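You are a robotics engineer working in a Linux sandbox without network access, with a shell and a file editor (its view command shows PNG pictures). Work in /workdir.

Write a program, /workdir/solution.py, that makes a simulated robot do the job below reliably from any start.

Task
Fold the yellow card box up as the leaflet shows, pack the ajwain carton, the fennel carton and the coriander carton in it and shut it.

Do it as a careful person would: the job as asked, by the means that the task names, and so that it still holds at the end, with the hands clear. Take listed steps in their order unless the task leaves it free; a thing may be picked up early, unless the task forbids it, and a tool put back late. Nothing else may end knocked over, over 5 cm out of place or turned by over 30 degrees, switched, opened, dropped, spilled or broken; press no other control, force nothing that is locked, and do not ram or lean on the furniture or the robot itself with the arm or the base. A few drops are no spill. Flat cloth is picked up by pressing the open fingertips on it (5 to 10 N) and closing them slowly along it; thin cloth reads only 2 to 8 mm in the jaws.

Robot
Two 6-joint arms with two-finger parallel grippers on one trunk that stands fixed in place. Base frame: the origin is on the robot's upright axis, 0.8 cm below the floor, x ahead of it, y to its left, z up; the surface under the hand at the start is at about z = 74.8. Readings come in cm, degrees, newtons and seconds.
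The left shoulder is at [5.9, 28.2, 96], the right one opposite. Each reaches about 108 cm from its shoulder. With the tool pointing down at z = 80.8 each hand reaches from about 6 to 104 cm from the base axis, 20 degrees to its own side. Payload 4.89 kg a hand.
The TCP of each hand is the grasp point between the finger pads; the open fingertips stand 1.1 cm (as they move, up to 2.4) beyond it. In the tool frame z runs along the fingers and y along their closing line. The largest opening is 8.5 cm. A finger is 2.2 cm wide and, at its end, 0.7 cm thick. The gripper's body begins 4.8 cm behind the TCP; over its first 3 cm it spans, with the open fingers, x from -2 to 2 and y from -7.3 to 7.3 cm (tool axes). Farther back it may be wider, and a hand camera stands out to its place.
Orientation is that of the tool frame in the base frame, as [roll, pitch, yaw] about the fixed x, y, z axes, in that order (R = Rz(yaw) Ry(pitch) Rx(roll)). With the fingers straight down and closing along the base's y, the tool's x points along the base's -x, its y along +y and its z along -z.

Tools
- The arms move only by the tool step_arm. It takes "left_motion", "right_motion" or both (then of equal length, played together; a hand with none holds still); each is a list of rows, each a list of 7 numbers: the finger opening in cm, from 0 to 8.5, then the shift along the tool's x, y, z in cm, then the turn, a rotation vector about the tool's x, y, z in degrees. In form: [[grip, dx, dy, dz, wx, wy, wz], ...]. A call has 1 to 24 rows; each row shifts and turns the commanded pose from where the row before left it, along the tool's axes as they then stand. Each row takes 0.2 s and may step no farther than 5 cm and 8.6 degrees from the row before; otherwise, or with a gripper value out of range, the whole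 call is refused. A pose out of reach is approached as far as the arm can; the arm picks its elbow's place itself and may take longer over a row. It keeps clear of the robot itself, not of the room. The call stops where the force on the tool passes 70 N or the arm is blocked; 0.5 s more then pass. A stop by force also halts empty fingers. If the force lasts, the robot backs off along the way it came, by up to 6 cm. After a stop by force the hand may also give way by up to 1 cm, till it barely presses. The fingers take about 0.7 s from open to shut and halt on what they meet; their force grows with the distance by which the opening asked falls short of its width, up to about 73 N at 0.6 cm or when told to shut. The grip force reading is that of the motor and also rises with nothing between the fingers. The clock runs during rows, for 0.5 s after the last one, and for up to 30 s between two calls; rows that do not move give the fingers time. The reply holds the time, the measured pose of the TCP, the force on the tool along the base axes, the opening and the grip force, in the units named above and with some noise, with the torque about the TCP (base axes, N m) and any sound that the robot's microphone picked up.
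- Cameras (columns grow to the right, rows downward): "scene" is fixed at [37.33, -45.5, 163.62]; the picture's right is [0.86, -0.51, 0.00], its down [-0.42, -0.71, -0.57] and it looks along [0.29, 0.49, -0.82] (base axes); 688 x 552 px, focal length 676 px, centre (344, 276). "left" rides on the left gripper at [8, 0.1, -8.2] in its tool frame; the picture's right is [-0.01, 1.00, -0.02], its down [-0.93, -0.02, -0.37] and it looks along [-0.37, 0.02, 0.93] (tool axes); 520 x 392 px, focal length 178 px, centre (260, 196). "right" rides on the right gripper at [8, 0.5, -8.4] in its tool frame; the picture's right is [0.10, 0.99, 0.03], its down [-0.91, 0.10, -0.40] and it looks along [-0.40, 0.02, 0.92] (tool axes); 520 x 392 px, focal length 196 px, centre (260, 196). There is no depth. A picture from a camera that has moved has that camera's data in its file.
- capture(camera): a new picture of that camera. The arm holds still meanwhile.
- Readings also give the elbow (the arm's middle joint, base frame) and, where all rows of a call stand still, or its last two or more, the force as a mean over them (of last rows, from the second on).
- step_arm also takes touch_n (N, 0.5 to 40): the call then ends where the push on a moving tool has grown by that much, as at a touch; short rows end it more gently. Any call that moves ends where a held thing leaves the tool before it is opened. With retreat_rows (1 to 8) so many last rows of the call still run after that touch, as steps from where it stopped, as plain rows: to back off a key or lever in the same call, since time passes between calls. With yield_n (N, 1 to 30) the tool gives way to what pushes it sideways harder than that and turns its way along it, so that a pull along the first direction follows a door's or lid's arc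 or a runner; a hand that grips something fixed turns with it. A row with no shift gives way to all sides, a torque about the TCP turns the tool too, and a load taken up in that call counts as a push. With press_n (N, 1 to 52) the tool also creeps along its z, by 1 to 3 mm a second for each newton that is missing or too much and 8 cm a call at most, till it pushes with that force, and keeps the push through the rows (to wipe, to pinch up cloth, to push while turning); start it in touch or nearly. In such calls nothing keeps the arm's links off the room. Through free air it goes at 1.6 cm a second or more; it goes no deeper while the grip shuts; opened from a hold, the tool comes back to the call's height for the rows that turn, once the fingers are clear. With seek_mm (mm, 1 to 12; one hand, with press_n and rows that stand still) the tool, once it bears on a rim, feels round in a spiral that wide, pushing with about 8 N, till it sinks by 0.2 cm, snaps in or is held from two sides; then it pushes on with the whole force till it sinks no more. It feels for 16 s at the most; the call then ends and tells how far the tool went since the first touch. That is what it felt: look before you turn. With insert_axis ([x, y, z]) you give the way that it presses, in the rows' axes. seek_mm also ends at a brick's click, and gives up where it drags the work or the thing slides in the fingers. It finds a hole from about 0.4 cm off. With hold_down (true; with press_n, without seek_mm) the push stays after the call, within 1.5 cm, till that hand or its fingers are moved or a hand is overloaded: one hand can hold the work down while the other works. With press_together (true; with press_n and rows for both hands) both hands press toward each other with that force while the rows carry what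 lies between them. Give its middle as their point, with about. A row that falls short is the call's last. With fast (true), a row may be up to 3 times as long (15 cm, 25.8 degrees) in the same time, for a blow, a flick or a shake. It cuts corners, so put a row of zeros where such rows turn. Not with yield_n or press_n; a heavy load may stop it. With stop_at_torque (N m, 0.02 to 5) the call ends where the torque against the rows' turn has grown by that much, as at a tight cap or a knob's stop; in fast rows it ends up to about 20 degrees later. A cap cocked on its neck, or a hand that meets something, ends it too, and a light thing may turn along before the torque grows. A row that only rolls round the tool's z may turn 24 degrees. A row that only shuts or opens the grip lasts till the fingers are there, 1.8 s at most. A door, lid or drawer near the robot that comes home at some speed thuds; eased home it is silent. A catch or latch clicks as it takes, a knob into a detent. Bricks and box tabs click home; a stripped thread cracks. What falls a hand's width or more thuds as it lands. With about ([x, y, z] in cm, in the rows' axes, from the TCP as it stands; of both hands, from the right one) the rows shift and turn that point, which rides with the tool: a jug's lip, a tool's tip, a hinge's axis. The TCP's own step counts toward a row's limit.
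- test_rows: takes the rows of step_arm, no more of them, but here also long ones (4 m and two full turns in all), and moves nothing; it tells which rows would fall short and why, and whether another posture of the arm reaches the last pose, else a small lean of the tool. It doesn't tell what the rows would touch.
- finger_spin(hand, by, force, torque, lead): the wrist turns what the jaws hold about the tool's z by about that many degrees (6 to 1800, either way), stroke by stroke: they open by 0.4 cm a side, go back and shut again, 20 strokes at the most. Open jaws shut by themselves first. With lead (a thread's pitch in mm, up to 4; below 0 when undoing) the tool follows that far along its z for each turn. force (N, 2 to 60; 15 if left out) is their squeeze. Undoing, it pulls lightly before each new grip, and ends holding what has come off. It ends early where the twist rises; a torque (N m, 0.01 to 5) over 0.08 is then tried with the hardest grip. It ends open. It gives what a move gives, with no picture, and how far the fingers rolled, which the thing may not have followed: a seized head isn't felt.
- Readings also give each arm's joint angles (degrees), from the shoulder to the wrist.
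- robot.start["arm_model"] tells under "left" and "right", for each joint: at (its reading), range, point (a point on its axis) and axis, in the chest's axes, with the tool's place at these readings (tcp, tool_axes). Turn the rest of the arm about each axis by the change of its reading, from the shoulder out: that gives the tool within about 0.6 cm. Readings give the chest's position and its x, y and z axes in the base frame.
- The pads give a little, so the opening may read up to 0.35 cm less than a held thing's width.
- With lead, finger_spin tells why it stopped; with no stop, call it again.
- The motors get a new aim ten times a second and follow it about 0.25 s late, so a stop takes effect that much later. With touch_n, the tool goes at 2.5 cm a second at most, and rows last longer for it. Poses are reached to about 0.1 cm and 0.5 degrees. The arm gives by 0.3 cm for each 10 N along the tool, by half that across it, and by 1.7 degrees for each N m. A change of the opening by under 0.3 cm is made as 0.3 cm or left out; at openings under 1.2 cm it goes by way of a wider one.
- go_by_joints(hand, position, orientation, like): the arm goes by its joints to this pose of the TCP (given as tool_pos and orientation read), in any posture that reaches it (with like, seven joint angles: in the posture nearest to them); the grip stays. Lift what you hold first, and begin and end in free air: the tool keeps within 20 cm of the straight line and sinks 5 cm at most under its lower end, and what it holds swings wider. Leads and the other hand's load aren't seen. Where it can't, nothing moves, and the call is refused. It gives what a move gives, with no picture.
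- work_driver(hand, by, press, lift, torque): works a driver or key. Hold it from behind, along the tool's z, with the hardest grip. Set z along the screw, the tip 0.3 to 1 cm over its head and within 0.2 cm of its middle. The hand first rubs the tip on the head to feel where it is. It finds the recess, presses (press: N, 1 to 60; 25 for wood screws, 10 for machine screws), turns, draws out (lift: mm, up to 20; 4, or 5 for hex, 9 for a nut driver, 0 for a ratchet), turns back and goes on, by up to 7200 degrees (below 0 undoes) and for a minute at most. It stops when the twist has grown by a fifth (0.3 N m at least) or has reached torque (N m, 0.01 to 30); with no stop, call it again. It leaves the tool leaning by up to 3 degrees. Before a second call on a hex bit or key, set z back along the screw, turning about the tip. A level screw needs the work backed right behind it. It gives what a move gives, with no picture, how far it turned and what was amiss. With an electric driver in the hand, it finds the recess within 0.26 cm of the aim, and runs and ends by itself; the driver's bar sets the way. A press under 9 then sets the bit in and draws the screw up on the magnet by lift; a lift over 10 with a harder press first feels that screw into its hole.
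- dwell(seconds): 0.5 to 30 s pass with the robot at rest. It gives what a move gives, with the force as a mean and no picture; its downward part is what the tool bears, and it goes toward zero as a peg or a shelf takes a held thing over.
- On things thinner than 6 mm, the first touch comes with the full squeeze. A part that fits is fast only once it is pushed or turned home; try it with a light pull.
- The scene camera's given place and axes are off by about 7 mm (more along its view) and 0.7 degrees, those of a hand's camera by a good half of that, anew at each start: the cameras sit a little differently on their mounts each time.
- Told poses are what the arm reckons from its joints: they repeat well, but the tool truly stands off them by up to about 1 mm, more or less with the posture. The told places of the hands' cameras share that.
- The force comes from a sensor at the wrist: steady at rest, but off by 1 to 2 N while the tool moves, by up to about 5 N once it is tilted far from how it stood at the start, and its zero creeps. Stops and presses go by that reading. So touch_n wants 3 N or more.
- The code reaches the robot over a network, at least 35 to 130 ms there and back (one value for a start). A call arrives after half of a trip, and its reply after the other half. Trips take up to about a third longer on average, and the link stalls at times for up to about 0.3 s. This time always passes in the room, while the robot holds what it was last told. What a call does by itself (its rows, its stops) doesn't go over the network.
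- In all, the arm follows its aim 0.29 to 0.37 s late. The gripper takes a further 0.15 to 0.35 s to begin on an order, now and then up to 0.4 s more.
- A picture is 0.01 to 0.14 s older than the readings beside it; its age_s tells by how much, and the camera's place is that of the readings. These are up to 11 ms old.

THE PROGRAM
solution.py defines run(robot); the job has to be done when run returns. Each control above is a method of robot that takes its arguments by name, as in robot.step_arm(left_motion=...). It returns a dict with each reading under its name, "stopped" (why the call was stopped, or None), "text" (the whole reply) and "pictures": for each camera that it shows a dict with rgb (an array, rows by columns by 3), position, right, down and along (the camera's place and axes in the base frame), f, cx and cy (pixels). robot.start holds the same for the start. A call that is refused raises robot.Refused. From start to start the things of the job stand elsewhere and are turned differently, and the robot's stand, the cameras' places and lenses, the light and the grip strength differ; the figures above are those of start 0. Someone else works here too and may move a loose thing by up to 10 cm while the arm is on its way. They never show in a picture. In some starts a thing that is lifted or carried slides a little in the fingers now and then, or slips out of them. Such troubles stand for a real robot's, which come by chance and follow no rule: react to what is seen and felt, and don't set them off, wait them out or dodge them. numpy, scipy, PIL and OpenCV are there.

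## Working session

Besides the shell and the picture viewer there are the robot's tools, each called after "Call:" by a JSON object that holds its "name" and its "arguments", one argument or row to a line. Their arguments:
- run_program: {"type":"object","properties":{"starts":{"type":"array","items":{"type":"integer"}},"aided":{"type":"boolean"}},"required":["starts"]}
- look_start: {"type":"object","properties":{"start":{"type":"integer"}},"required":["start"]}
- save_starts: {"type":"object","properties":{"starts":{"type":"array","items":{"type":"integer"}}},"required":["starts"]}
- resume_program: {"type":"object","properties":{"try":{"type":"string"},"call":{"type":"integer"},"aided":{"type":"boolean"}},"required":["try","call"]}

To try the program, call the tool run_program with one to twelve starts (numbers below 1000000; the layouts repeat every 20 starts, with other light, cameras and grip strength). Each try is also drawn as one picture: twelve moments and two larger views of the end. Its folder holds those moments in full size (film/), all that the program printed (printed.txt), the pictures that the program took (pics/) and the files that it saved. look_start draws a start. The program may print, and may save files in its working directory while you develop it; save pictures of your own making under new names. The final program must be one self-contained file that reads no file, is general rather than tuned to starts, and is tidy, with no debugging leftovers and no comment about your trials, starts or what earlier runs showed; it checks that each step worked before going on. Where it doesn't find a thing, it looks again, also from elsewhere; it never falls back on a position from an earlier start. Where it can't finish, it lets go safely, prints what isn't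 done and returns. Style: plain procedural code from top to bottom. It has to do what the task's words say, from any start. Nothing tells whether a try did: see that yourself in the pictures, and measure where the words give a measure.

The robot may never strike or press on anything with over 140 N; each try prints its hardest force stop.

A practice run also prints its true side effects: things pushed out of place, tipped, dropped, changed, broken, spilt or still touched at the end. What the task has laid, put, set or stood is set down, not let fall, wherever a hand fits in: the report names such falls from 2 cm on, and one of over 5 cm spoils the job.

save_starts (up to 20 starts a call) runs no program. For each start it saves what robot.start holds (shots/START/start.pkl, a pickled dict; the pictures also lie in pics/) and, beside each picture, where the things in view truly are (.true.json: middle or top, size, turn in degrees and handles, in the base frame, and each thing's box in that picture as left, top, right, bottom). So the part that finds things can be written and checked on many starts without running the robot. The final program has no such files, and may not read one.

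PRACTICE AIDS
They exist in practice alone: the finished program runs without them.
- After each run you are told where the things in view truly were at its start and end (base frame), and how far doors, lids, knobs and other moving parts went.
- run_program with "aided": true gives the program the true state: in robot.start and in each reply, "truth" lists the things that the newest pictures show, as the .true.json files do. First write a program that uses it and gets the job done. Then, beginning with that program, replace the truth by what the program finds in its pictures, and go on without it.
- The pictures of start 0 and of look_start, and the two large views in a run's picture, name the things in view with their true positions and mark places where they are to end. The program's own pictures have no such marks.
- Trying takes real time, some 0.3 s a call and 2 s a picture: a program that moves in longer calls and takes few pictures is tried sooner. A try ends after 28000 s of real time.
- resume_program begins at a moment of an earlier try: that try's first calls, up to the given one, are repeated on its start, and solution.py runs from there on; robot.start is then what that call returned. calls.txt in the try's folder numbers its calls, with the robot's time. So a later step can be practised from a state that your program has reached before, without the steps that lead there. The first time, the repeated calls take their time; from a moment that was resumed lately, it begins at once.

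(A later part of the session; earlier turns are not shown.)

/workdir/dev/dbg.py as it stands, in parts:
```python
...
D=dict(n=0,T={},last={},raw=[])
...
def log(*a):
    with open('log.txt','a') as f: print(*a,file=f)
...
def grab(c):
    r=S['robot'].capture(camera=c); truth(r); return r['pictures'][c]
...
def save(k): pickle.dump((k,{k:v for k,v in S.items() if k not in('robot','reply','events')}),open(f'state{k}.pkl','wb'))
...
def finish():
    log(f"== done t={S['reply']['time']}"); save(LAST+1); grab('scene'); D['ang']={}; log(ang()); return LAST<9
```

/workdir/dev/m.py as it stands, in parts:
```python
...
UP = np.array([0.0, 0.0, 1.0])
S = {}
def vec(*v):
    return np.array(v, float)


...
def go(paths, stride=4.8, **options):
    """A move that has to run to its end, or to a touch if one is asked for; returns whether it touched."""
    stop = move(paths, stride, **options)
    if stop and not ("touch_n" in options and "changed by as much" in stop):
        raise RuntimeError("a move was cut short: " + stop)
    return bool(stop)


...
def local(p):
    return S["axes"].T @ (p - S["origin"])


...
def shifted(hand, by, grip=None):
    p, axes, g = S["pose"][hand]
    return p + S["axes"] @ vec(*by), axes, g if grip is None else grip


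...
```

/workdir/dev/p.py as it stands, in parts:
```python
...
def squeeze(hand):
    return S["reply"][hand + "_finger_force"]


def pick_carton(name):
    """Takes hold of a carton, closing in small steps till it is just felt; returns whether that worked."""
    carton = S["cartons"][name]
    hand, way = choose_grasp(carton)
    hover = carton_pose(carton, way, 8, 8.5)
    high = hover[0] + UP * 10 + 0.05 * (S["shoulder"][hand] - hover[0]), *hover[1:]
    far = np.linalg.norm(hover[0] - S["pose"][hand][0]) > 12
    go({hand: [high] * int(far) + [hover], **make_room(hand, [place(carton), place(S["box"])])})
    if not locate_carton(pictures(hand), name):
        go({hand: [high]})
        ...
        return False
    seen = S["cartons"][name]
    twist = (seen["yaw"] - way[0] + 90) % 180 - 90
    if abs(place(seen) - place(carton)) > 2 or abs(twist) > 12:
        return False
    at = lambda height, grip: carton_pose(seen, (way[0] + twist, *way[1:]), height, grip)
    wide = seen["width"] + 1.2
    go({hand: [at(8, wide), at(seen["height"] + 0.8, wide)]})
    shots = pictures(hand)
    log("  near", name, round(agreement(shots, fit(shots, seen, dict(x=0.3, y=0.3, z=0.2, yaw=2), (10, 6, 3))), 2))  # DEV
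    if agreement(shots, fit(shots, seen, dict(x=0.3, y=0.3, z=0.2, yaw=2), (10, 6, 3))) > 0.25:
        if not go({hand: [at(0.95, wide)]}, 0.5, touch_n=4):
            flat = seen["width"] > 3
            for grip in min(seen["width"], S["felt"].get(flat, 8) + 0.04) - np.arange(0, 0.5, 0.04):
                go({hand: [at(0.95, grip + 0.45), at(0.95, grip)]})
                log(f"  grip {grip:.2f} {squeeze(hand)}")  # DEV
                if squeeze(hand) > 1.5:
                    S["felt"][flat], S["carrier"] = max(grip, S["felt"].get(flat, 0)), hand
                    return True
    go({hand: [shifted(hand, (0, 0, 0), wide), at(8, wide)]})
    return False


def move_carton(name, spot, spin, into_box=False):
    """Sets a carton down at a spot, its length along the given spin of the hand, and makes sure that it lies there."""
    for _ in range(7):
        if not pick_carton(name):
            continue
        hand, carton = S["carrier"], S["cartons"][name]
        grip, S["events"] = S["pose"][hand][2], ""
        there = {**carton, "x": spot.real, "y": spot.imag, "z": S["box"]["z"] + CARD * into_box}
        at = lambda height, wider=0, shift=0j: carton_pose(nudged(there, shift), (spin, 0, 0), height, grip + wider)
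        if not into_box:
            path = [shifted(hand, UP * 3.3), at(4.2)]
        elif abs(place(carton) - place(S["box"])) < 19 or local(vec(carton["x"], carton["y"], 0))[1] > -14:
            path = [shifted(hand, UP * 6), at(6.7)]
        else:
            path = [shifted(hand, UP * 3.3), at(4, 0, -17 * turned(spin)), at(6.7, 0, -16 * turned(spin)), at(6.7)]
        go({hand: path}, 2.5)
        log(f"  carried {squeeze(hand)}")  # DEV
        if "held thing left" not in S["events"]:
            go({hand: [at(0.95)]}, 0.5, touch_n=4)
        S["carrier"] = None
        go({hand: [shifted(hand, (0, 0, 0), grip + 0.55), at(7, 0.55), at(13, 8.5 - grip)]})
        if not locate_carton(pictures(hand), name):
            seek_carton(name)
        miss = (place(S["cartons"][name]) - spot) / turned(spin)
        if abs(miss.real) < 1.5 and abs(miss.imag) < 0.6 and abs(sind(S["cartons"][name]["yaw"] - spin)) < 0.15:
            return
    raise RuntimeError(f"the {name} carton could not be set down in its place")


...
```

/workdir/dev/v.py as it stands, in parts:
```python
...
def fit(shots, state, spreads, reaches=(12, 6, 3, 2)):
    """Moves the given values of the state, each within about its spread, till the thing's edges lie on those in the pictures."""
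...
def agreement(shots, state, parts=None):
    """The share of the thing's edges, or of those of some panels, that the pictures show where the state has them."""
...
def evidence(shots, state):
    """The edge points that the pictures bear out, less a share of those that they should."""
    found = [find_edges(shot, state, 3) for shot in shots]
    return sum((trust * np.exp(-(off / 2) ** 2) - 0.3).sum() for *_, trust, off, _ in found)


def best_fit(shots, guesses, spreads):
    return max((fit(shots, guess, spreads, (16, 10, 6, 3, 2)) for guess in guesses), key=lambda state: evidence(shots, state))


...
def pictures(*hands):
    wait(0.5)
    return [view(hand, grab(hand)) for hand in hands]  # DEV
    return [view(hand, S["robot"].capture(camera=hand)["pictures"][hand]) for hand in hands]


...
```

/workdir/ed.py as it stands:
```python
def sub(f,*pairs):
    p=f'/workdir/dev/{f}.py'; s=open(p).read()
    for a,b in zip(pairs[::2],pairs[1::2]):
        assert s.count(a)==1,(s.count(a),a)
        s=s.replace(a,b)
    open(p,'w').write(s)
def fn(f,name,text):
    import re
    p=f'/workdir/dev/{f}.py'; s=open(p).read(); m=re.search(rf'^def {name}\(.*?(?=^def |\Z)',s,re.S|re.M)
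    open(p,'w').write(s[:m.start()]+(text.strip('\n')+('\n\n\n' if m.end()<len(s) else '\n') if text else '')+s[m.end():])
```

Call:
{"name": "run_program", "arguments": {
  "starts": [19,33,3,24,87],
  "aided": true
}}

```text
start 19: the program ran to its end; ended at 132 s after 97 calls; force stops 0; side effects: none; picture: runs/059_start19/film.png
truly, at the start (base frame, cm): yellow card box middle [75.6, 23.0, 74.8], turned -5.0 degrees; ajwain carton middle [82.3, -3.9, 75.8], turned 104.0 degrees; yellow card box inside top [75.6, 23.2, 75.0], turned -5.0 degrees; fennel carton middle [59.7, -16.2, 75.8], turned 53.0 degrees; coriander carton middle [75.8, -16.4, 75.8], turned 98.0 degrees; yellow card box left side middle [64.1, 24.0, 74.8], turned to 0.0 degrees (shut 90.0, open 0.0); yellow card box left back ear middle [65.1, 35.0, 74.8], turned to 0.0 degrees (shut 90.0, open 0.0); yellow card box left front ear middle [63.1, 12.8, 74.8], turned to -0.0 degrees (shut 90.0, open 0.0); yellow card box back wall middle [76.6, 34.0, 74.8], turned to -0.0 degrees (shut 90.0, open 0.0); yellow card box front wall middle [74.7, 12.0, 74.8], turned to -0.0 degrees (shut 90.0, open 0.0); yellow card box wall top middle [74.4, 9.2, 74.8], turned to -0.0 degrees (shut 90.0, open 0.0); yellow card box left lid wing middle [67.0, 45.8, 74.8], turned to 0.0 degrees (shut 90.0, open 0.0); yellow card box inner wall middle [74.2, 6.6, 74.8], turned to 0.0 degrees (shut 90.0, open 0.0); yellow card box lid middle [77.5, 44.6, 74.8], turned to 0.0 degrees (shut 90.0, open 0.0); yellow card box right side middle [87.2, 22.0, 74.8], turned to 0.0 degrees (shut 90.0, open 0.0); yellow card box right back ear middle [88.1, 33.0, 74.8], turned to 0.0 degrees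 (shut 90.0, open 0.0)
truly, at the end (base frame, cm): yellow card box middle [75.6, 23.0, 74.8], turned -5.0 degrees; ajwain carton middle [82.3, -3.9, 75.8], turned 104.0 degrees; yellow card box inside top [75.6, 23.2, 75.0], turned -5.0 degrees; fennel carton middle [59.7, -16.2, 75.8], turned 53.0 degrees; coriander carton middle [76.6, -22.4, 75.8], turned 98.0 degrees; yellow card box left lid wing middle [67.0, 45.8, 74.8], turned to 0.0 degrees (shut 90.0, open 0.0); yellow card box left back ear middle [65.1, 35.0, 74.8], turned to 0.0 degrees (shut 90.0, open 0.0); yellow card box lid flap middle [78.4, 54.6, 74.8], turned to 0.0 degrees (shut 90.0, open 0.0); yellow card box lid middle [77.5, 44.6, 74.8], turned to 0.0 degrees (shut 90.0, open 0.0); yellow card box back wall middle [76.6, 34.0, 74.8], turned to -0.0 degrees (shut 90.0, open 0.0); yellow card box left side middle [64.1, 24.0, 74.8], turned to 0.0 degrees (shut 90.0, open 0.0)
truly, parts that move: yellow card box left side turns from 90 (shut) to 0 (open) degrees: 0 at the start, 0 to 0 on the way, 0 at the end; yellow card box left back ear turns from 90 (shut) to 0 (open) degrees: 0 at the start, 0 to 0 on the way, 0 at the end; yellow card box left front ear turns from 90 (shut) to 0 (open) degrees: -0 at the start, -0 to -0 on the way, -0 at the end; yellow card box back wall turns from 90 (shut) to 0 (open) degrees: -0 at the start, -0 to -0 on the way, -0 at the end; yellow card box front wall turns from 90 (shut) to 0 (open) degrees: -0 at the start, -0 to -0 on the way, -0 at the end; yellow card box wall top turns from 90 (shut) to 0 (open) degrees: -0 at the start, -0 to -0 on the way, -0 at the end; yellow card box left lid wing turns from 90 (shut) to 0 (open) degrees: 0 at the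 start, 0 to 0 on the way, 0 at the end; yellow card box inner wall turns from 90 (shut) to 0 (open) degrees: 0 at the start, 0 to 0 on the way, 0 at the end

start 33: the program ran to its end; ended at 133 s after 95 calls; force stops 0; side effects: none; picture: runs/059_start33/film.png
truly, at the start (base frame, cm): yellow card box middle [60.9, 25.9, 74.3], turned -24.0 degrees; ajwain carton middle [84.9, -6.6, 75.3], turned 125.0 degrees; yellow card box inside top [60.9, 26.0, 74.4], turned -24.0 degrees; fennel carton middle [62.5, -9.9, 75.3], turned 26.0 degrees; coriander carton middle [71.0, 3.5, 75.3], turned -126.0 degrees; yellow card box left back ear middle [54.8, 40.6, 74.3], turned to 0.0 degrees (shut 90.0, open 0.0); yellow card box back wall middle [65.3, 36.0, 74.3], turned to -0.0 degrees (shut 90.0, open 0.0); yellow card box left lid wing middle [60.1, 50.2, 74.3], turned to 0.0 degrees (shut 90.0, open 0.0); yellow card box lid middle [69.6, 45.7, 74.3], turned to 0.0 degrees (shut 90.0, open 0.0); yellow card box left side middle [50.3, 30.6, 74.3], turned to 0.0 degrees (shut 90.0, open 0.0); yellow card box lid flap middle [73.7, 54.9, 74.3], turned to 0.0 degrees (shut 90.0, open 0.0); yellow card box right back ear middle [75.9, 31.3, 74.3], turned to 0.0 degrees (shut 90.0, open 0.0); yellow card box right lid wing middle [79.4, 41.7, 74.3], turned to 0.0 degrees (shut 90.0, open 0.0); yellow card box inner wall middle [54.2, 10.8, 74.3], turned to 0.0 degrees (shut 90.0, open 0.0); yellow card box right side middle [71.4, 21.2, 74.3], turned to 0.0 degrees (shut 90.0, open 0.0); yellow card box wall top middle [55.3, 13.2, 74.3], turned to -0.0 degrees (shut 90.0, open 0.0)
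truly, at the end (base frame, cm): yellow card box middle [60.9, 25.9, 74.3], turned -24.0 degrees; ajwain carton middle [84.9, -6.6, 75.3], turned 125.0 degrees; yellow card box inside top [60.9, 26.0, 74.4], turned -24.0 degrees; fennel carton middle [64.6, -9.4, 75.3], turned 30.0 degrees; coriander carton middle [71.0, 3.5, 75.3], turned -126.0 degrees; yellow card box left lid wing middle [60.1, 50.2, 74.3], turned to 0.0 degrees (shut 90.0, open 0.0); yellow card box left back ear middle [54.8, 40.6, 74.3], turned to 0.0 degrees (shut 90.0, open 0.0); yellow card box lid middle [69.6, 45.7, 74.3], turned to 0.0 degrees (shut 90.0, open 0.0); yellow card box lid flap middle [73.7, 54.9, 74.3], turned to 0.0 degrees (shut 90.0, open 0.0); yellow card box back wall middle [65.3, 36.0, 74.3], turned to -0.0 degrees (shut 90.0, open 0.0); yellow card box left side middle [50.3, 30.6, 74.3], turned to 0.0 degrees (shut 90.0, open 0.0); yellow card box right lid wing middle [79.4, 41.7, 74.3], turned to 0.0 degrees (shut 90.0, open 0.0); yellow card box right back ear middle [75.9, 31.3, 74.3], turned to 0.0 degrees (shut 90.0, open 0.0)
truly, parts that move: yellow card box left back ear turns from 90 (shut) to 0 (open) degrees: 0 at the start, 0 to 0 on the way, 0 at the end; yellow card box back wall turns from 90 (shut) to 0 (open) degrees: -0 at the start, -0 to -0 on the way, -0 at the end; yellow card box left lid wing turns from 90 (shut) to 0 (open) degrees: 0 at the start, 0 to 0 on the way, 0 at the end; yellow card box lid turns from 90 (shut) to 0 (open) degrees: 0 at the start, 0 to 0 on the way, 0 at the end; yellow card box left side turns from 90 (shut) to 0 (open) degrees: 0 at the start, 0 to 0 on the way, 0 at the end; yellow card box lid flap turns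 from 90 (shut) to 0 (open) degrees: 0 at the start, 0 to 0 on the way, 0 at the end; yellow card box right back ear turns from 90 (shut) to 0 (open) degrees: 0 at the start, 0 to 0 on the way, 0 at the end; yellow card box right lid wing turns from 90 (shut) to 0 (open) degrees: 0 at the start, 0 to 0 on the way, 0 at the end

start 3: the program ran to its end; ended at 142 s after 103 calls; force stops 0; side effects: none; picture: runs/059_start3/film.png
truly, at the start (base frame, cm): yellow card box middle [75.7, 17.5, 74.8], turned 4.0 degrees; ajwain carton middle [57.1, -14.6, 75.8], turned 77.0 degrees; yellow card box inside top [75.7, 17.6, 75.0], turned 4.0 degrees; fennel carton middle [68.4, -11.8, 75.8], turned -6.0 degrees; coriander carton middle [90.4, -15.9, 75.8], turned -146.0 degrees; yellow card box left back ear middle [63.5, 27.8, 74.8], turned to 0.0 degrees (shut 90.0, open 0.0); yellow card box left side middle [64.2, 16.8, 74.8], turned to 0.0 degrees (shut 90.0, open 0.0); yellow card box left front ear middle [64.9, 5.5, 74.8], turned to -0.0 degrees (shut 90.0, open 0.0); yellow card box left lid wing middle [63.8, 38.7, 74.8], turned to 0.0 degrees (shut 90.0, open 0.0); yellow card box inner wall middle [76.8, 1.0, 74.8], turned to 0.0 degrees (shut 90.0, open 0.0); yellow card box back wall middle [75.0, 28.5, 74.8], turned to -0.0 degrees (shut 90.0, open 0.0); yellow card box wall top middle [76.6, 3.7, 74.8], turned to -0.0 degrees (shut 90.0, open 0.0); yellow card box front wall middle [76.4, 6.4, 74.8], turned to -0.0 degrees (shut 90.0, open 0.0); yellow card box lid middle [74.4, 39.1, 74.8], turned to 0.0 degrees (shut 90.0, open 0.0)
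truly, at the end (base frame, cm): yellow card box middle [75.7, 17.5, 74.8], turned 4.0 degrees; ajwain carton middle [57.1, -14.6, 75.8], turned 77.0 degrees; yellow card box inside top [75.7, 17.6, 75.0], turned 4.0 degrees; fennel carton middle [68.4, -11.8, 75.8], turned -6.0 degrees; coriander carton middle [90.5, -15.8, 75.8], turned -146.0 degrees; yellow card box left lid wing middle [63.8, 38.7, 74.8], turned to 0.0 degrees (shut 90.0, open 0.0); yellow card box lid flap middle [73.8, 49.1, 74.8], turned to 0.0 degrees (shut 90.0, open 0.0); yellow card box lid middle [74.4, 39.1, 74.8], turned to 0.0 degrees (shut 90.0, open 0.0); yellow card box left back ear middle [63.5, 27.8, 74.8], turned to 0.0 degrees (shut 90.0, open 0.0); yellow card box back wall middle [75.0, 28.5, 74.8], turned to -0.0 degrees (shut 90.0, open 0.0)
truly, parts that move: yellow card box left back ear turns from 90 (shut) to 0 (open) degrees: 0 at the start, 0 to 0 on the way, 0 at the end; yellow card box left side turns from 90 (shut) to 0 (open) degrees: 0 at the start, 0 to 0 on the way, 0 at the end; yellow card box left front ear turns from 90 (shut) to 0 (open) degrees: -0 at the start, -0 to -0 on the way, -0 at the end; yellow card box left lid wing turns from 90 (shut) to 0 (open) degrees: 0 at the start, 0 to 0 on the way, 0 at the end; yellow card box inner wall turns from 90 (shut) to 0 (open) degrees: 0 at the start, 0 to 0 on the way, 0 at the end; yellow card box back wall turns from 90 (shut) to 0 (open) degrees: -0 at the start, -0 to -0 on the way, -0 at the end; yellow card box wall top turns from 90 (shut) to 0 (open) degrees: -0 at the start, -0 to -0 on the way, -0 at the end; yellow card box front wall turns from 90 (shut) to 0 (open) degrees: -0 at the start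, -0 to -0 on the way, -0 at the end

start 24: the program ran to its end; ended at 163 s after 115 calls; force stops 0; side effects: none; picture: runs/059_start24/film.png
truly, at the start (base frame, cm): yellow card box middle [65.1, 18.0, 74.5], turned 57.0 degrees; ajwain carton middle [53.3, -6.6, 75.6], turned 34.0 degrees; yellow card box inside top [65.0, 18.1, 74.7], turned 57.0 degrees; fennel carton middle [70.8, -9.4, 75.6], turned 157.0 degrees; coriander carton middle [53.0, -27.7, 75.6], turned 162.0 degrees; yellow card box right back ear middle [62.2, 33.7, 74.5], turned to 0.0 degrees (shut 90.0, open 0.0); yellow card box right side middle [71.4, 27.7, 74.5], turned to -0.0 degrees (shut 90.0, open 0.0); yellow card box right lid wing middle [52.5, 38.8, 74.5], turned to 0.0 degrees (shut 90.0, open 0.0); yellow card box right front ear middle [80.8, 21.6, 74.5], turned to -0.0 degrees (shut 90.0, open 0.0); yellow card box back wall middle [55.8, 24.0, 74.5], turned to -0.0 degrees (shut 90.0, open 0.0); yellow card box lid middle [47.0, 29.8, 74.5], turned to -0.0 degrees (shut 90.0, open 0.0); yellow card box left front ear middle [68.3, 2.2, 74.5], turned to -0.0 degrees (shut 90.0, open 0.0); yellow card box front wall middle [74.4, 12.0, 74.5], turned to -0.0 degrees (shut 90.0, open 0.0); leaflet middle [97.9, 18.6, 87.7], turned -81.0 degrees; yellow card box left side middle [58.8, 8.3, 74.5], turned to 0.0 degrees (shut 90.0, open 0.0); yellow card box wall top middle [76.7, 10.5, 74.5], turned to -0.0 degrees (shut 90.0, open 0.0)
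truly, at the end (base frame, cm): yellow card box middle [65.1, 18.0, 74.5], turned 57.0 degrees; ajwain carton middle [53.3, -6.6, 75.6], turned 34.0 degrees; yellow card box inside top [65.0, 18.1, 74.7], turned 57.0 degrees; fennel carton middle [70.8, -9.3, 75.6], turned 157.0 degrees; coriander carton middle [53.0, -27.6, 75.6], turned 162.0 degrees; yellow card box right lid wing middle [52.5, 38.8, 74.5], turned to 0.0 degrees (shut 90.0, open 0.0); yellow card box right back ear middle [62.2, 33.7, 74.5], turned to 0.0 degrees (shut 90.0, open 0.0); yellow card box lid flap middle [38.5, 35.3, 74.5], turned to -0.0 degrees (shut 90.0, open 0.0); yellow card box lid middle [47.0, 29.8, 74.5], turned to -0.0 degrees (shut 90.0, open 0.0); yellow card box back wall middle [55.8, 24.0, 74.5], turned to -0.0 degrees (shut 90.0, open 0.0); yellow card box right side middle [71.4, 27.7, 74.5], turned to -0.0 degrees (shut 90.0, open 0.0)
truly, parts that move: yellow card box right back ear turns from 90 (shut) to 0 (open) degrees: 0 at the start, 0 to 0 on the way, 0 at the end; yellow card box right side turns from 90 (shut) to 0 (open) degrees: -0 at the start, -0 to -0 on the way, -0 at the end; yellow card box right lid wing turns from 90 (shut) to 0 (open) degrees: 0 at the start, 0 to 0 on the way, 0 at the end; yellow card box right front ear turns from 90 (shut) to 0 (open) degrees: -0 at the start, -0 to -0 on the way, -0 at the end; yellow card box back wall turns from 90 (shut) to 0 (open) degrees: -0 at the start, -0 to -0 on the way, -0 at the end; yellow card box lid turns from 90 (shut) to 0 (open) degrees: -0 at the start, -0 to -0 on the way, -0 at the end; yellow card box left front ear turns from 90 (shut) to 0 (open) degrees: -0 at the start, -0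 to -0 on the way, -0 at the end; yellow card box front wall turns from 90 (shut) to 0 (open) degrees: -0 at the start, -0 to -0 on the way, -0 at the end

start 87: the program ran to its end; ended at 148 s after 103 calls; force stops 0; side effects: none; picture: runs/059_start87/film.png
truly, at the start (base frame, cm): yellow card box middle [68.3, 8.0, 74.8], turned -17.0 degrees; ajwain carton middle [50.0, -15.7, 75.7], turned -168.0 degrees; yellow card box inside top [68.4, 8.2, 74.9], turned -17.0 degrees; fennel carton middle [57.3, -42.6, 75.7], turned -62.0 degrees; coriander carton middle [64.8, -33.4, 75.7], turned -177.0 degrees; yellow card box left side middle [57.3, 11.4, 74.8], turned to 0.0 degrees (shut 90.0, open 0.0); yellow card box left back ear middle [60.5, 22.0, 74.8], turned to 0.0 degrees (shut 90.0, open 0.0); yellow card box inner wall middle [63.5, -7.8, 74.8], turned to 0.0 degrees (shut 90.0, open 0.0); yellow card box left front ear middle [54.0, 0.7, 74.8], turned to -0.0 degrees (shut 90.0, open 0.0); yellow card box back wall middle [71.6, 18.6, 74.8], turned to -0.0 degrees (shut 90.0, open 0.0); yellow card box left lid wing middle [64.7, 32.1, 74.8], turned to 0.0 degrees (shut 90.0, open 0.0); yellow card box wall top middle [64.3, -5.2, 74.8], turned to -0.0 degrees (shut 90.0, open 0.0); yellow card box front wall middle [65.1, -2.6, 74.8], turned to -0.0 degrees (shut 90.0, open 0.0); yellow card box lid middle [74.7, 28.7, 74.8], turned to 0.0 degrees (shut 90.0, open 0.0); yellow card box right front ear middle [76.1, -6.1, 74.8], turned to -0.0 degrees (shut 90.0, open 0.0); yellow card box right side middle [79.4, 4.6, 74.8], turned to 0.0 degrees (shut 90.0, open 0.0)
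truly, at the end (base frame, cm): yellow card box middle [68.3, 8.0, 74.8], turned -17.0 degrees; ajwain carton middle [50.0, -15.7, 75.7], turned -168.0 degrees; yellow card box inside top [68.4, 8.2, 74.9], turned -17.0 degrees; fennel carton middle [56.9, -42.9, 75.7], turned -58.0 degrees; coriander carton middle [64.8, -33.4, 75.7], turned -177.0 degrees; yellow card box left lid wing middle [64.7, 32.1, 74.8], turned to 0.0 degrees (shut 90.0, open 0.0); yellow card box lid flap middle [77.6, 38.4, 74.8], turned to 0.0 degrees (shut 90.0, open 0.0); yellow card box lid middle [74.7, 28.7, 74.8], turned to 0.0 degrees (shut 90.0, open 0.0)
truly, parts that move: yellow card box left side turns from 90 (shut) to 0 (open) degrees: 0 at the start, 0 to 0 on the way, 0 at the end; yellow card box left back ear turns from 90 (shut) to 0 (open) degrees: 0 at the start, 0 to 0 on the way, 0 at the end; yellow card box inner wall turns from 90 (shut) to 0 (open) degrees: 0 at the start, 0 to 0 on the way, 0 at the end; yellow card box left front ear turns from 90 (shut) to 0 (open) degrees: -0 at the start, -0 to -0 on the way, -0 at the end; yellow card box back wall turns from 90 (shut) to 0 (open) degrees: -0 at the start, -0 to -0 on the way, -0 at the end; yellow card box left lid wing turns from 90 (shut) to 0 (open) degrees: 0 at the start, 0 to 0 on the way, 0 at the end; yellow card box wall top turns from 90 (shut) to 0 (open) degrees: -0 at the start, -0 to -0 on the way, -0 at the end; yellow card box front wall turns from 90 (shut) to 0 (open) degrees: -0 at the start, -0 to -0 on the way, -0 at the end
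```

```bash
cd /workdir && for d in runs/059_*; do echo $d; grep -v -E "STOP|TEXT" $d/log.txt | cut -c1-400; done
```

```text
runs/059_start19
fen 4.1 -6:o-10 f0.0,0.0 z0.0,0.0 t0 F0.0 | -4:o-1 f0.0,0.1 z0.0,0.0 t0 F0.0 | -2:o-1 f0.1,0.1 z0.0,0.0 t0 F-0.3 | 0:o-1 f0.0,0.0 z0.0,0.0 t0 F0.1 | 2:o-1 f0.2,0.1 z0.0,0.0 t0 F0.1 | 4:o3 f0.7,0.7 z1.5,1.4 t0 F-0.2 | 6:o3 f0.2,0.1 z0.0,0.0 t0 F-0.1 | 8:o3 f0.6,0.1 z1.5,1.5 t0 F0.0
cor 4.1 -6:o-1 f0.1,0.1 z0.0,0.0 t0 F-0.1 | -4:o-6 f0.1,0.0 z0.0,0.0 t0 F0.2 | -2:o-6 f0.0,0.0 z0.0,0.0 t0 F0.1 | 0:o-6 f0.0,0.1 z0.0,0.0 t0 F0.0 | 2:o5 f0.1,0.1 z0.0,0.0 t0 F-0.1 | 4:o3 f0.0,0.1 z0.0,0.0 t0 F-0.1 | 6:o5 f0.1,0.0 z0.0,0.0 t0 F0.0 | 8:o5 f0.0,0.0 z0.0,0.0 t0 F0.1
runs/059_start24
fen 3.8 -6:o-5 f0.6,0.7 z1.4,1.3 t0 F-0.4 | -4:o-5 f0.0,0.0 z0.0,0.0 t0 F-0.3 | -2:o-5 f0.1,0.0 z0.0,0.0 t0 F-0.7 | 0:o-5 f0.1,0.2 z0.0,0.0 t0 F-0.3 | 2:o-1 f2.5,3.0 z1.4,1.4 t0 F-0.9 | 4:o-5 f0.7,1.6 z1.4,1.4 t0 F-1.0 | 6:o-5 f2.2,2.0 z1.5,1.4 t0 F-1.0 | 8:o-1 f5.3,5.3 z1.4,1.4 t0 F-0.8
cor 3.8 -6:o-5 f0.0,0.1 z0.0,0.0 t0 F-0.6 | -4:o-5 f0.1,0.1 z0.0,0.0 t0 F-0.2 | -2:o-5 f1.6,1.2 z1.5,1.4 t0 F-0.9 | 0:o-5 f1.0,1.2 z1.5,1.4 t0 F-1.0 | 2:o-5 f0.0,0.0 z1.4,1.3 t0 F-0.7 | 4:o-1 f4.2,3.9 z1.4,1.4 t0 F-0.8 | 6:o-5 f2.3,1.5 z1.4,1.4 t0 F-1.0 | 8:o-1 f3.0,3.1 z1.4,1.4 t0 F-0.8
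runs/059_start3
fen 4.0 -6:o-12 f0.0,0.0 z0.0,0.0 t0 F-0.1 | -4:o1 f0.1,0.1 z0.0,0.0 t0 F-0.6 | -2:o1 f0.2,0.1 z0.0,0.0 t0 F-0.3 | 0:o-3 f0.1,0.0 z0.0,0.0 t0 F-0.4 | 2:o-3 f0.0,0.1 z0.0,0.0 t0 F-0.2 | 4:o1 f0.3,0.2 z1.5,1.5 t0 F-0.5 | 6:o1 f0.1,0.1 z0.0,0.0 t0 F0.0 | 8:o3 f2.8,2.7 z1.6,1.6 t0 F-0.4
cor 4.0 -6:o-3 f0.0,0.2 z0.0,0.0 t0 F-0.4 | -4:o-3 f0.1,0.2 z0.0,0.0 t0 F-0.1 | -2:o-3 f0.0,0.1 z0.0,0.0 t0 F0.0 | 0:o1 f0.1,0.1 z0.0,0.0 t0 F-0.3 | 2:o1 f0.0,0.1 z0.0,0.0 t0 F0.2 | 4:o1 f1.7,1.5 z1.6,1.5 t0 F-0.5 | 6:o1 f0.3,0.9 z1.5,1.6 t0 F-0.8 | 8:o3 f3.2,3.4 z1.5,1.6 t0 F-0.3
runs/059_start33
fen 4.1 -6:o-15 f0.4,0.8 z0.0,0.0 t0 F-0.1 | -4:o-1 f0.2,0.5 z0.0,0.0 t0 F-0.3 | -2:o-1 f0.1,0.0 z0.0,0.0 t0 F-0.3 | 0:o-1 f0.2,0.3 z0.0,0.0 t0 F-0.4 | 2:o-1 f0.1,0.2 z0.0,0.0 t0 F-0.1 | 4:o-1 f0.0,0.2 z0.0,0.0 t0 F-0.2 | 6:o2 f0.3,0.2 z0.0,0.0 t0 F-0.6 | 8:o9 f0.2,0.4 z0.0,0.0 t0 F-0.3
cor 4.1 -6:o-12 f0.1,0.1 z0.0,0.0 t0 F-0.7 | -4:o-5 f0.2,0.5 z0.0,0.0 t0 F-0.7 | -2:o-1 f0.0,0.2 z0.0,0.0 t0 F-0.7 | 0:o-1 f0.9,0.0 z0.0,0.0 t0 F-0.5 | 2:o2 f0.2,0.1 z0.0,0.0 t0 F-0.9 | 4:o2 f0.0,0.5 z0.0,0.0 t0 F-0.7 | 6:o2 f0.2,0.1 z0.0,0.0 t0 F-0.4 | 8:o2 f2.0,2.0 z1.4,1.4 t0 F-1.0
runs/059_start87
fen 4.3 -6:o-2 f0.1,0.0 z0.0,0.0 t0 F-1.0 | -4:o-2 f0.1,0.2 z0.0,0.0 t0 F-1.1 | -2:o-2 f0.1,0.0 z0.0,0.0 t0 F-1.9 | 0:o-2 f0.0,0.1 z0.0,0.0 t0 F-1.0 | 2:o-2 f0.0,0.0 z0.0,0.0 t0 F-0.7 | 4:o1 f1.5,1.5 z1.5,1.5 t0 F-1.6 | 6:o1 f0.4,0.0 z1.5,1.4 t0 F-0.7 | 8:o1 f1.3,1.9 z1.4,1.4 t0 F-1.8
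cor 4.3 -6:o-2 f0.1,0.1 z0.0,0.0 t0 F-0.9 | -4:o-2 f0.1,0.2 z0.0,0.0 t0 F-0.8 | -2:o-2 f0.1,0.3 z0.0,0.0 t0 F-0.7 | 0:o-2 f0.1,0.1 z0.0,0.0 t0 F-0.8 | 2:o-2 f0.0,0.2 z0.0,0.0 t0 F-0.4 | 4:o-2 f0.1,0.0 z0.0,0.0 t0 F-0.3 | 6:o1 f1.1,0.9 z1.4,1.4 t0 F-1.3 | 8:o1 f1.7,2.6 z1.4,1.4 t0 F-1.7
```

```bash
cd /workdir && python3 - <<'E'
from ed import *
sub('p','''    shots = pictures(hand)
    log("  near", name, round(agreement(shots, fit(shots, seen, dict(x=0.3, y=0.3, z=0.2, yaw=2), (10, 6, 3))), 2))  # DEV
    if agreement(shots, fit(shots, seen, dict(x=0.3, y=0.3, z=0.2, yaw=2), (10, 6, 3))) > 0.25:
        if not go({hand: [at(0.95, wide)]}, 0.5, touch_n=4):
            flat = seen["width"] > 3
            for grip in min(seen["width"], S["felt"].get(flat, 8) + 0.04) - np.arange(0, 0.5, 0.04):
                go({hand: [at(0.95, grip + 0.45), at(0.95, grip)]})
                log(f"  grip {grip:.2f} {squeeze(hand)}")  # DEV
                if squeeze(hand) > 1.5:
                    S["felt"][flat], S["carrier"] = max(grip, S["felt"].get(flat, 0)), hand
                    return True
''','''    shots, play, flat = pictures(hand), dict(x=0.3, y=0.3, z=0.2, yaw=2), seen["width"] > 3
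    log("  near", name, round(agreement(shots, fit(shots, seen, play, (10, 6, 3))), 2))  # DEV
    if agreement(shots, fit(shots, seen, play, (10, 6, 3))) > 0.25 and not go({hand: [at(0.95, wide)]}, 0.5, touch_n=4):
        for grip in min(seen["width"], S["felt"].get(flat, 8)) + np.arange(0.1, -0.4, -0.02):
            go({hand: [at(0.95, grip + 0.45), at(0.95, grip)]})
            log(f"  grip {grip:.2f} {squeeze(hand)}")  # DEV
            if squeeze(hand) > 0.45:
                go({hand: [at(2.5, grip)]})
                shots = pictures(hand)
                log("  raised", *[round(evidence(shots, fit(shots, {**seen, "z": seen["z"] + up}, play))) for up in (0, 1.55)], [round(u["centre"][2] - seen["z"], 1) for k, u in D["T"].items() if name in k])  # DEV
                if best_fit(shots, [seen, {**seen, "z": seen["z"] + 1.55}], play)["z"] > seen["z"] + 0.8:
                    S["felt"][flat], S["carrier"] = grip, hand
                    return True
                go({hand: [at(0.95, grip)]})
''','''closing in small steps till it is just felt; returns whether that worked.''','''closing in small steps till it is just felt and seen to come along; returns whether it did.''',
'''        grip, S["events"] = S["pose"][hand][2], ""
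''','''        grip = S["pose"][hand][2]
''','''            path = [shifted(hand, UP * 3.3), at(4.2)]''','''            path = [shifted(hand, UP * 1.7), at(4.2)]''',
'shifted(hand, UP * 6), at(6.7)','shifted(hand, UP * 4.4), at(6.7)','shifted(hand, UP * 3.3), at(4, 0','shifted(hand, UP * 1.7), at(4, 0',
'''        if "held thing left" not in S["events"]:
            go({hand: [at(0.95)]}, 0.5, touch_n=4)
''','''        go({hand: [at(0.95)]}, 0.5, touch_n=4)
''')
sub('dbg',"save(LAST+1); grab('scene');","save(LAST+1); grab('scene'); log(*[(k[:3],np.round(local(vec(*u['centre'])),1),u['tilt']) for k,u in D['T'].items() if 'carton' in k]);")
E
./mk
```

```text
(no output)
```

Call:
{"name": "run_program", "arguments": {
  "starts": [11,16,17,19,6,9,13,33,66,28,24,31],
  "aided": true
}}

```text
start 11: the program ran to its end; ended at 874 s after 473 calls; force stops 0; side effects: none; picture: runs/060_start11/film.png
truly, at the start (base frame, cm): yellow card box middle [60.5, 13.1, 74.9], turned -177.0 degrees; ajwain carton middle [77.3, -26.3, 76.0], turned 26.0 degrees; yellow card box inside top [60.5, 12.9, 75.1], turned -177.0 degrees; fennel carton middle [56.8, -31.1, 76.0], turned -112.0 degrees; coriander carton middle [41.3, -34.1, 76.0], turned -66.0 degrees; yellow card box right side middle [48.9, 12.4, 74.9], turned to 0.0 degrees (shut 90.0, open 0.0); yellow card box lid flap middle [62.4, -18.6, 74.9], turned to 0.0 degrees (shut 90.0, open 0.0); yellow card box right front ear middle [48.3, 23.6, 74.9], turned to -0.0 degrees (shut 90.0, open 0.0); yellow card box front wall middle [59.8, 24.1, 74.9], turned to -0.0 degrees (shut 90.0, open 0.0); yellow card box wall top middle [59.6, 26.9, 74.9], turned to -0.0 degrees (shut 90.0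, open 0.0); yellow card box right back ear middle [49.6, 1.4, 74.9], turned to 0.0 degrees (shut 90.0, open 0.0); yellow card box back wall middle [61.2, 2.0, 74.9], turned to -0.0 degrees (shut 90.0, open 0.0); yellow card box inner wall middle [59.5, 29.6, 74.9], turned to 0.0 degrees (shut 90.0, open 0.0); yellow card box left side middle [72.0, 13.8, 74.9], turned to 0.0 degrees (shut 90.0, open 0.0); yellow card box left front ear middle [71.3, 25.0, 74.9], turned to -0.0 degrees (shut 90.0, open 0.0); yellow card box left back ear middle [72.7, 2.8, 74.9], turned to 0.0 degrees (shut 90.0, open 0.0)
truly, at the end (base frame, cm): yellow card box inside top [56.5, 7.8, 75.1], turned -5.0 degrees; yellow card box back wall middle [57.2, 16.3, 77.3], turned to 87.4 degrees (shut 90.0, open 0.0); yellow card box lid middle [56.5, 8.3, 79.6], turned to 93.4 degrees (shut 90.0, open 0.0); yellow card box left lid wing middle [47.8, 8.7, 77.7], turned to 89.1 degrees (shut 90.0, open 0.0); yellow card box left side middle [47.4, 8.3, 77.3], turned to 89.6 degrees (shut 90.0, open 0.0); yellow card box right side middle [65.6, 6.8, 77.3], turned to 90.0 degrees (shut 90.0, open 0.0)
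truly, parts that move: yellow card box right side turns from 90 (shut) to 0 (open) degrees: 0 at the start, 0 to 135.6 on the way, 90 at the end; yellow card box lid flap turns from 90 (shut) to 0 (open) degrees: 0 at the start, -36.8 to 111.1 on the way, 86.2 at the end; yellow card box right front ear turns from 90 (shut) to 0 (open) degrees: -0 at the start, -2.4 to 136.7 on the way, 89.6 at the end; yellow card box front wall turns from 90 (shut) to 0 (open) degrees: -0 at the start, -0 to 96.1 on the way, 89.4 at the end; yellow card box wall top turns from 90 (shut) to 0 (open) degrees: -0 at the start, -0.1 to 98.5 on the way, 88.9 at the end; yellow card box right back ear turns from 90 (shut) to 0 (open) degrees: 0 at the start, -2.4 to 137.1 on the way, 89.4 at the end; yellow card box back wall turns from 90 (shut) to 0 (open) degrees: -0 at the start, -0.3 to 90.5 on the way, 87.4 at the end; yellow card box inner wall turns from 90 (shut) to 0 (open) degrees: 0 at the start, -1.5 to 109.4 on the way, 90.3 at the end
The box is folded, packed and shut.

start 16: the program ran to its end; ended at 684 s after 378 calls; force stops 0; side effects: none; picture: runs/060_start16/film.png
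truly, at the start (base frame, cm): yellow card box middle [78.1, 31.7, 73.9], turned -5.0 degrees; ajwain carton middle [65.8, 4.2, 74.8], turned -170.0 degrees; yellow card box inside top [78.1, 31.9, 74.0], turned -5.0 degrees; fennel carton middle [74.6, -16.0, 74.8], turned 174.0 degrees; coriander carton middle [76.5, 0.6, 74.8], turned -79.0 degrees; yellow card box left side middle [66.6, 32.7, 73.9], turned to 0.0 degrees (shut 90.0, open 0.0); yellow card box left front ear middle [65.6, 21.5, 73.9], turned to -0.0 degrees (shut 90.0, open 0.0); yellow card box left back ear middle [67.6, 43.7, 73.9], turned to 0.0 degrees (shut 90.0, open 0.0); yellow card box front wall middle [77.1, 20.7, 73.9], turned to -0.0 degrees (shut 90.0, open 0.0); yellow card box wall top middle [76.9, 17.9, 73.9], turned to -0.0 degrees (shut 90.0, open 0.0); yellow card box back wall middle [79.1, 42.7, 73.9], turned to -0.0 degrees (shut 90.0, open 0.0); yellow card box inner wall middle [76.7, 15.3, 73.9], turned to 0.0 degrees (shut 90.0, open 0.0); yellow card box left lid wing middle [69.5, 54.5, 73.9], turned to 0.0 degrees (shut 90.0, open 0.0); yellow card box lid middle [80.0, 53.2, 73.9], turned to 0.0 degrees (shut 90.0, open 0.0)
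truly, at the end (base frame, cm): yellow card box inside top [69.8, 12.2, 74.0], turned 9.0 degrees; yellow card box back wall middle [68.5, 20.7, 76.3], turned to 87.5 degrees (shut 90.0, open 0.0); yellow card box lid middle [69.8, 12.7, 78.4], turned to 94.3 degrees (shut 90.0, open 0.0); yellow card box left lid wing middle [61.1, 11.1, 76.6], turned to 88.1 degrees (shut 90.0, open 0.0); yellow card box left side middle [60.8, 10.6, 76.3], turned to 89.9 degrees (shut 90.0, open 0.0); yellow card box right side middle [78.9, 13.4, 76.3], turned to 89.9 degrees (shut 90.0, open 0.0)
truly, parts that move: yellow card box left side turns from 90 (shut) to 0 (open) degrees: 0 at the start, 0 to 136 on the way, 89.9 at the end; yellow card box left front ear turns from 90 (shut) to 0 (open) degrees: -0 at the start, -3.1 to 135.5 on the way, 89.6 at the end; yellow card box left back ear turns from 90 (shut) to 0 (open) degrees: 0 at the start, -3.1 to 135.9 on the way, 89.4 at the end; yellow card box front wall turns from 90 (shut) to 0 (open) degrees: -0 at the start, -0 to 96.4 on the way, 89.4 at the end; yellow card box wall top turns from 90 (shut) to 0 (open) degrees: -0 at the start, -0 to 98.6 on the way, 87.5 at the end; yellow card box back wall turns from 90 (shut) to 0 (open) degrees: -0 at the start, -0 to 90.5 on the way, 87.5 at the end; yellow card box inner wall turns from 90 (shut) to 0 (open) degrees: 0 at the start, 0 to 115.8 on the way, 91.7 at the end; yellow card box left lid wing turns from 90 (shut) to 0 (open) degrees: 0 at the start, -0.4 to 150.4 on the way, 88.1 at the end
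The box is folded, packed and shut.

start 17: the program ran to its end; ended at 647 s after 328 calls; force stops 0; side effects: none; picture: runs/060_start17/film.png
truly, at the start (base frame, cm): yellow card box middle [72.4, -8.7, 73.7], turned -8.0 degrees; ajwain carton middle [61.3, -45.5, 74.6], turned 78.0 degrees; yellow card box inside top [72.4, -8.5, 73.8], turned -8.0 degrees; fennel carton middle [51.1, -30.0, 74.6], turned 80.0 degrees; coriander carton middle [50.8, -45.6, 74.6], turned 51.0 degrees; yellow card box left back ear middle [62.6, 3.9, 73.7], turned to 0.0 degrees (shut 90.0, open 0.0); yellow card box left side middle [61.0, -7.0, 73.7], turned to 0.0 degrees (shut 90.0, open 0.0); yellow card box left lid wing middle [65.1, 14.6, 73.7], turned to 0.0 degrees (shut 90.0, open 0.0); yellow card box back wall middle [74.0, 2.3, 73.7], turned to -0.0 degrees (shut 90.0, open 0.0); yellow card box left front ear middle [59.3, -18.1, 73.7], turned to -0.0 degrees (shut 90.0, open 0.0); yellow card box lid middle [75.5, 12.7, 73.7], turned to 0.0 degrees (shut 90.0, open 0.0); yellow card box front wall middle [70.8, -19.6, 73.7], turned to -0.0 degrees (shut 90.0, open 0.0); yellow card box wall top middle [70.4, -22.4, 73.7], turned to -0.0 degrees (shut 90.0, open 0.0); yellow card box inner wall middle [70.0, -25.0, 73.7], turned to 0.0 degrees (shut 90.0, open 0.0); yellow card box right back ear middle [85.4, 0.6, 73.7], turned to 0.0 degrees (shut 90.0, open 0.0); yellow card box right side middle [83.8, -10.4, 73.7], turned to 0.0 degrees (shut 90.0, open 0.0)
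truly, at the end (base frame, cm): yellow card box inside top [67.6, -0.6, 73.8], turned 5.0 degrees; yellow card box wall top middle [68.3, -9.1, 78.5], turned to 86.2 degrees (shut 90.0, open 0.0); yellow card box front wall middle [68.4, -9.4, 76.1], turned to 89.4 degrees (shut 90.0, open 0.0); yellow card box inner wall middle [68.3, -8.7, 76.2], turned to 92.9 degrees (shut 90.0, open 0.0); yellow card box back wall middle [66.8, 8.0, 76.1], turned to 87.4 degrees (shut 90.0, open 0.0); yellow card box lid flap middle [68.2, -8.3, 76.2], turned to 86.0 degrees (shut 90.0, open 0.0)
truly, parts that move: yellow card box left back ear turns from 90 (shut) to 0 (open) degrees: 0 at the start, -2.8 to 138.1 on the way, 89.4 at the end; yellow card box left side turns from 90 (shut) to 0 (open) degrees: 0 at the start, 0 to 135.8 on the way, 90 at the end; yellow card box left lid wing turns from 90 (shut) to 0 (open) degrees: 0 at the start, -0.4 to 150.1 on the way, 87.9 at the end; yellow card box back wall turns from 90 (shut) to 0 (open) degrees: -0 at the start, -0.4 to 90.5 on the way, 87.4 at the end; yellow card box left front ear turns from 90 (shut) to 0 (open) degrees: -0 at the start, -2.8 to 136.7 on the way, 89.6 at the end; yellow card box lid turns from 90 (shut) to 0 (open) degrees: 0 at the start, -2.2 to 93.6 on the way, 93.6 at the end; yellow card box front wall turns from 90 (shut) to 0 (open) degrees: -0 at the start, -0 to 96.3 on the way, 89.4 at the end; yellow card box wall top turns from 90 (shut) to 0 (open) degrees: -0 at the start, -0 to 98.5 on the way, 86.2 at the end
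The box is folded, packed and shut.

start 19: the program ran to its end; ended at 713 s after 388 calls; force stops 0; side effects: none; picture: runs/060_start19/film.png
truly, at the start (base frame, cm): yellow card box middle [75.6, 23.0, 74.8], turned -5.0 degrees; ajwain carton middle [82.3, -3.9, 75.8], turned 104.0 degrees; yellow card box inside top [75.6, 23.2, 75.0], turned -5.0 degrees; fennel carton middle [59.7, -16.2, 75.8], turned 53.0 degrees; coriander carton middle [75.8, -16.4, 75.8], turned 98.0 degrees; yellow card box left side middle [64.1, 24.0, 74.8], turned to 0.0 degrees (shut 90.0, open 0.0); yellow card box left back ear middle [65.1, 35.0, 74.8], turned to 0.0 degrees (shut 90.0, open 0.0); yellow card box left front ear middle [63.1, 12.8, 74.8], turned to -0.0 degrees (shut 90.0, open 0.0); yellow card box back wall middle [76.6, 34.0, 74.8], turned to -0.0 degrees (shut 90.0, open 0.0); yellow card box front wall middle [74.7, 12.0, 74.8], turned to -0.0 degrees (shut 90.0, open 0.0); yellow card box wall top middle [74.4, 9.2, 74.8], turned to -0.0 degrees (shut 90.0, open 0.0); yellow card box left lid wing middle [67.0, 45.8, 74.8], turned to 0.0 degrees (shut 90.0, open 0.0); yellow card box inner wall middle [74.2, 6.6, 74.8], turned to 0.0 degrees (shut 90.0, open 0.0); yellow card box lid middle [77.5, 44.6, 74.8], turned to 0.0 degrees (shut 90.0, open 0.0); yellow card box right side middle [87.2, 22.0, 74.8], turned to 0.0 degrees (shut 90.0, open 0.0); yellow card box right back ear middle [88.1, 33.0, 74.8], turned to 0.0 degrees (shut 90.0, open 0.0)
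truly, at the end (base frame, cm): yellow card box back wall middle [71.9, 14.4, 77.2], turned to 87.4 degrees (shut 90.0, open 0.0); yellow card box lid middle [73.7, 6.5, 79.4], turned to 94.0 degrees (shut 90.0, open 0.0)
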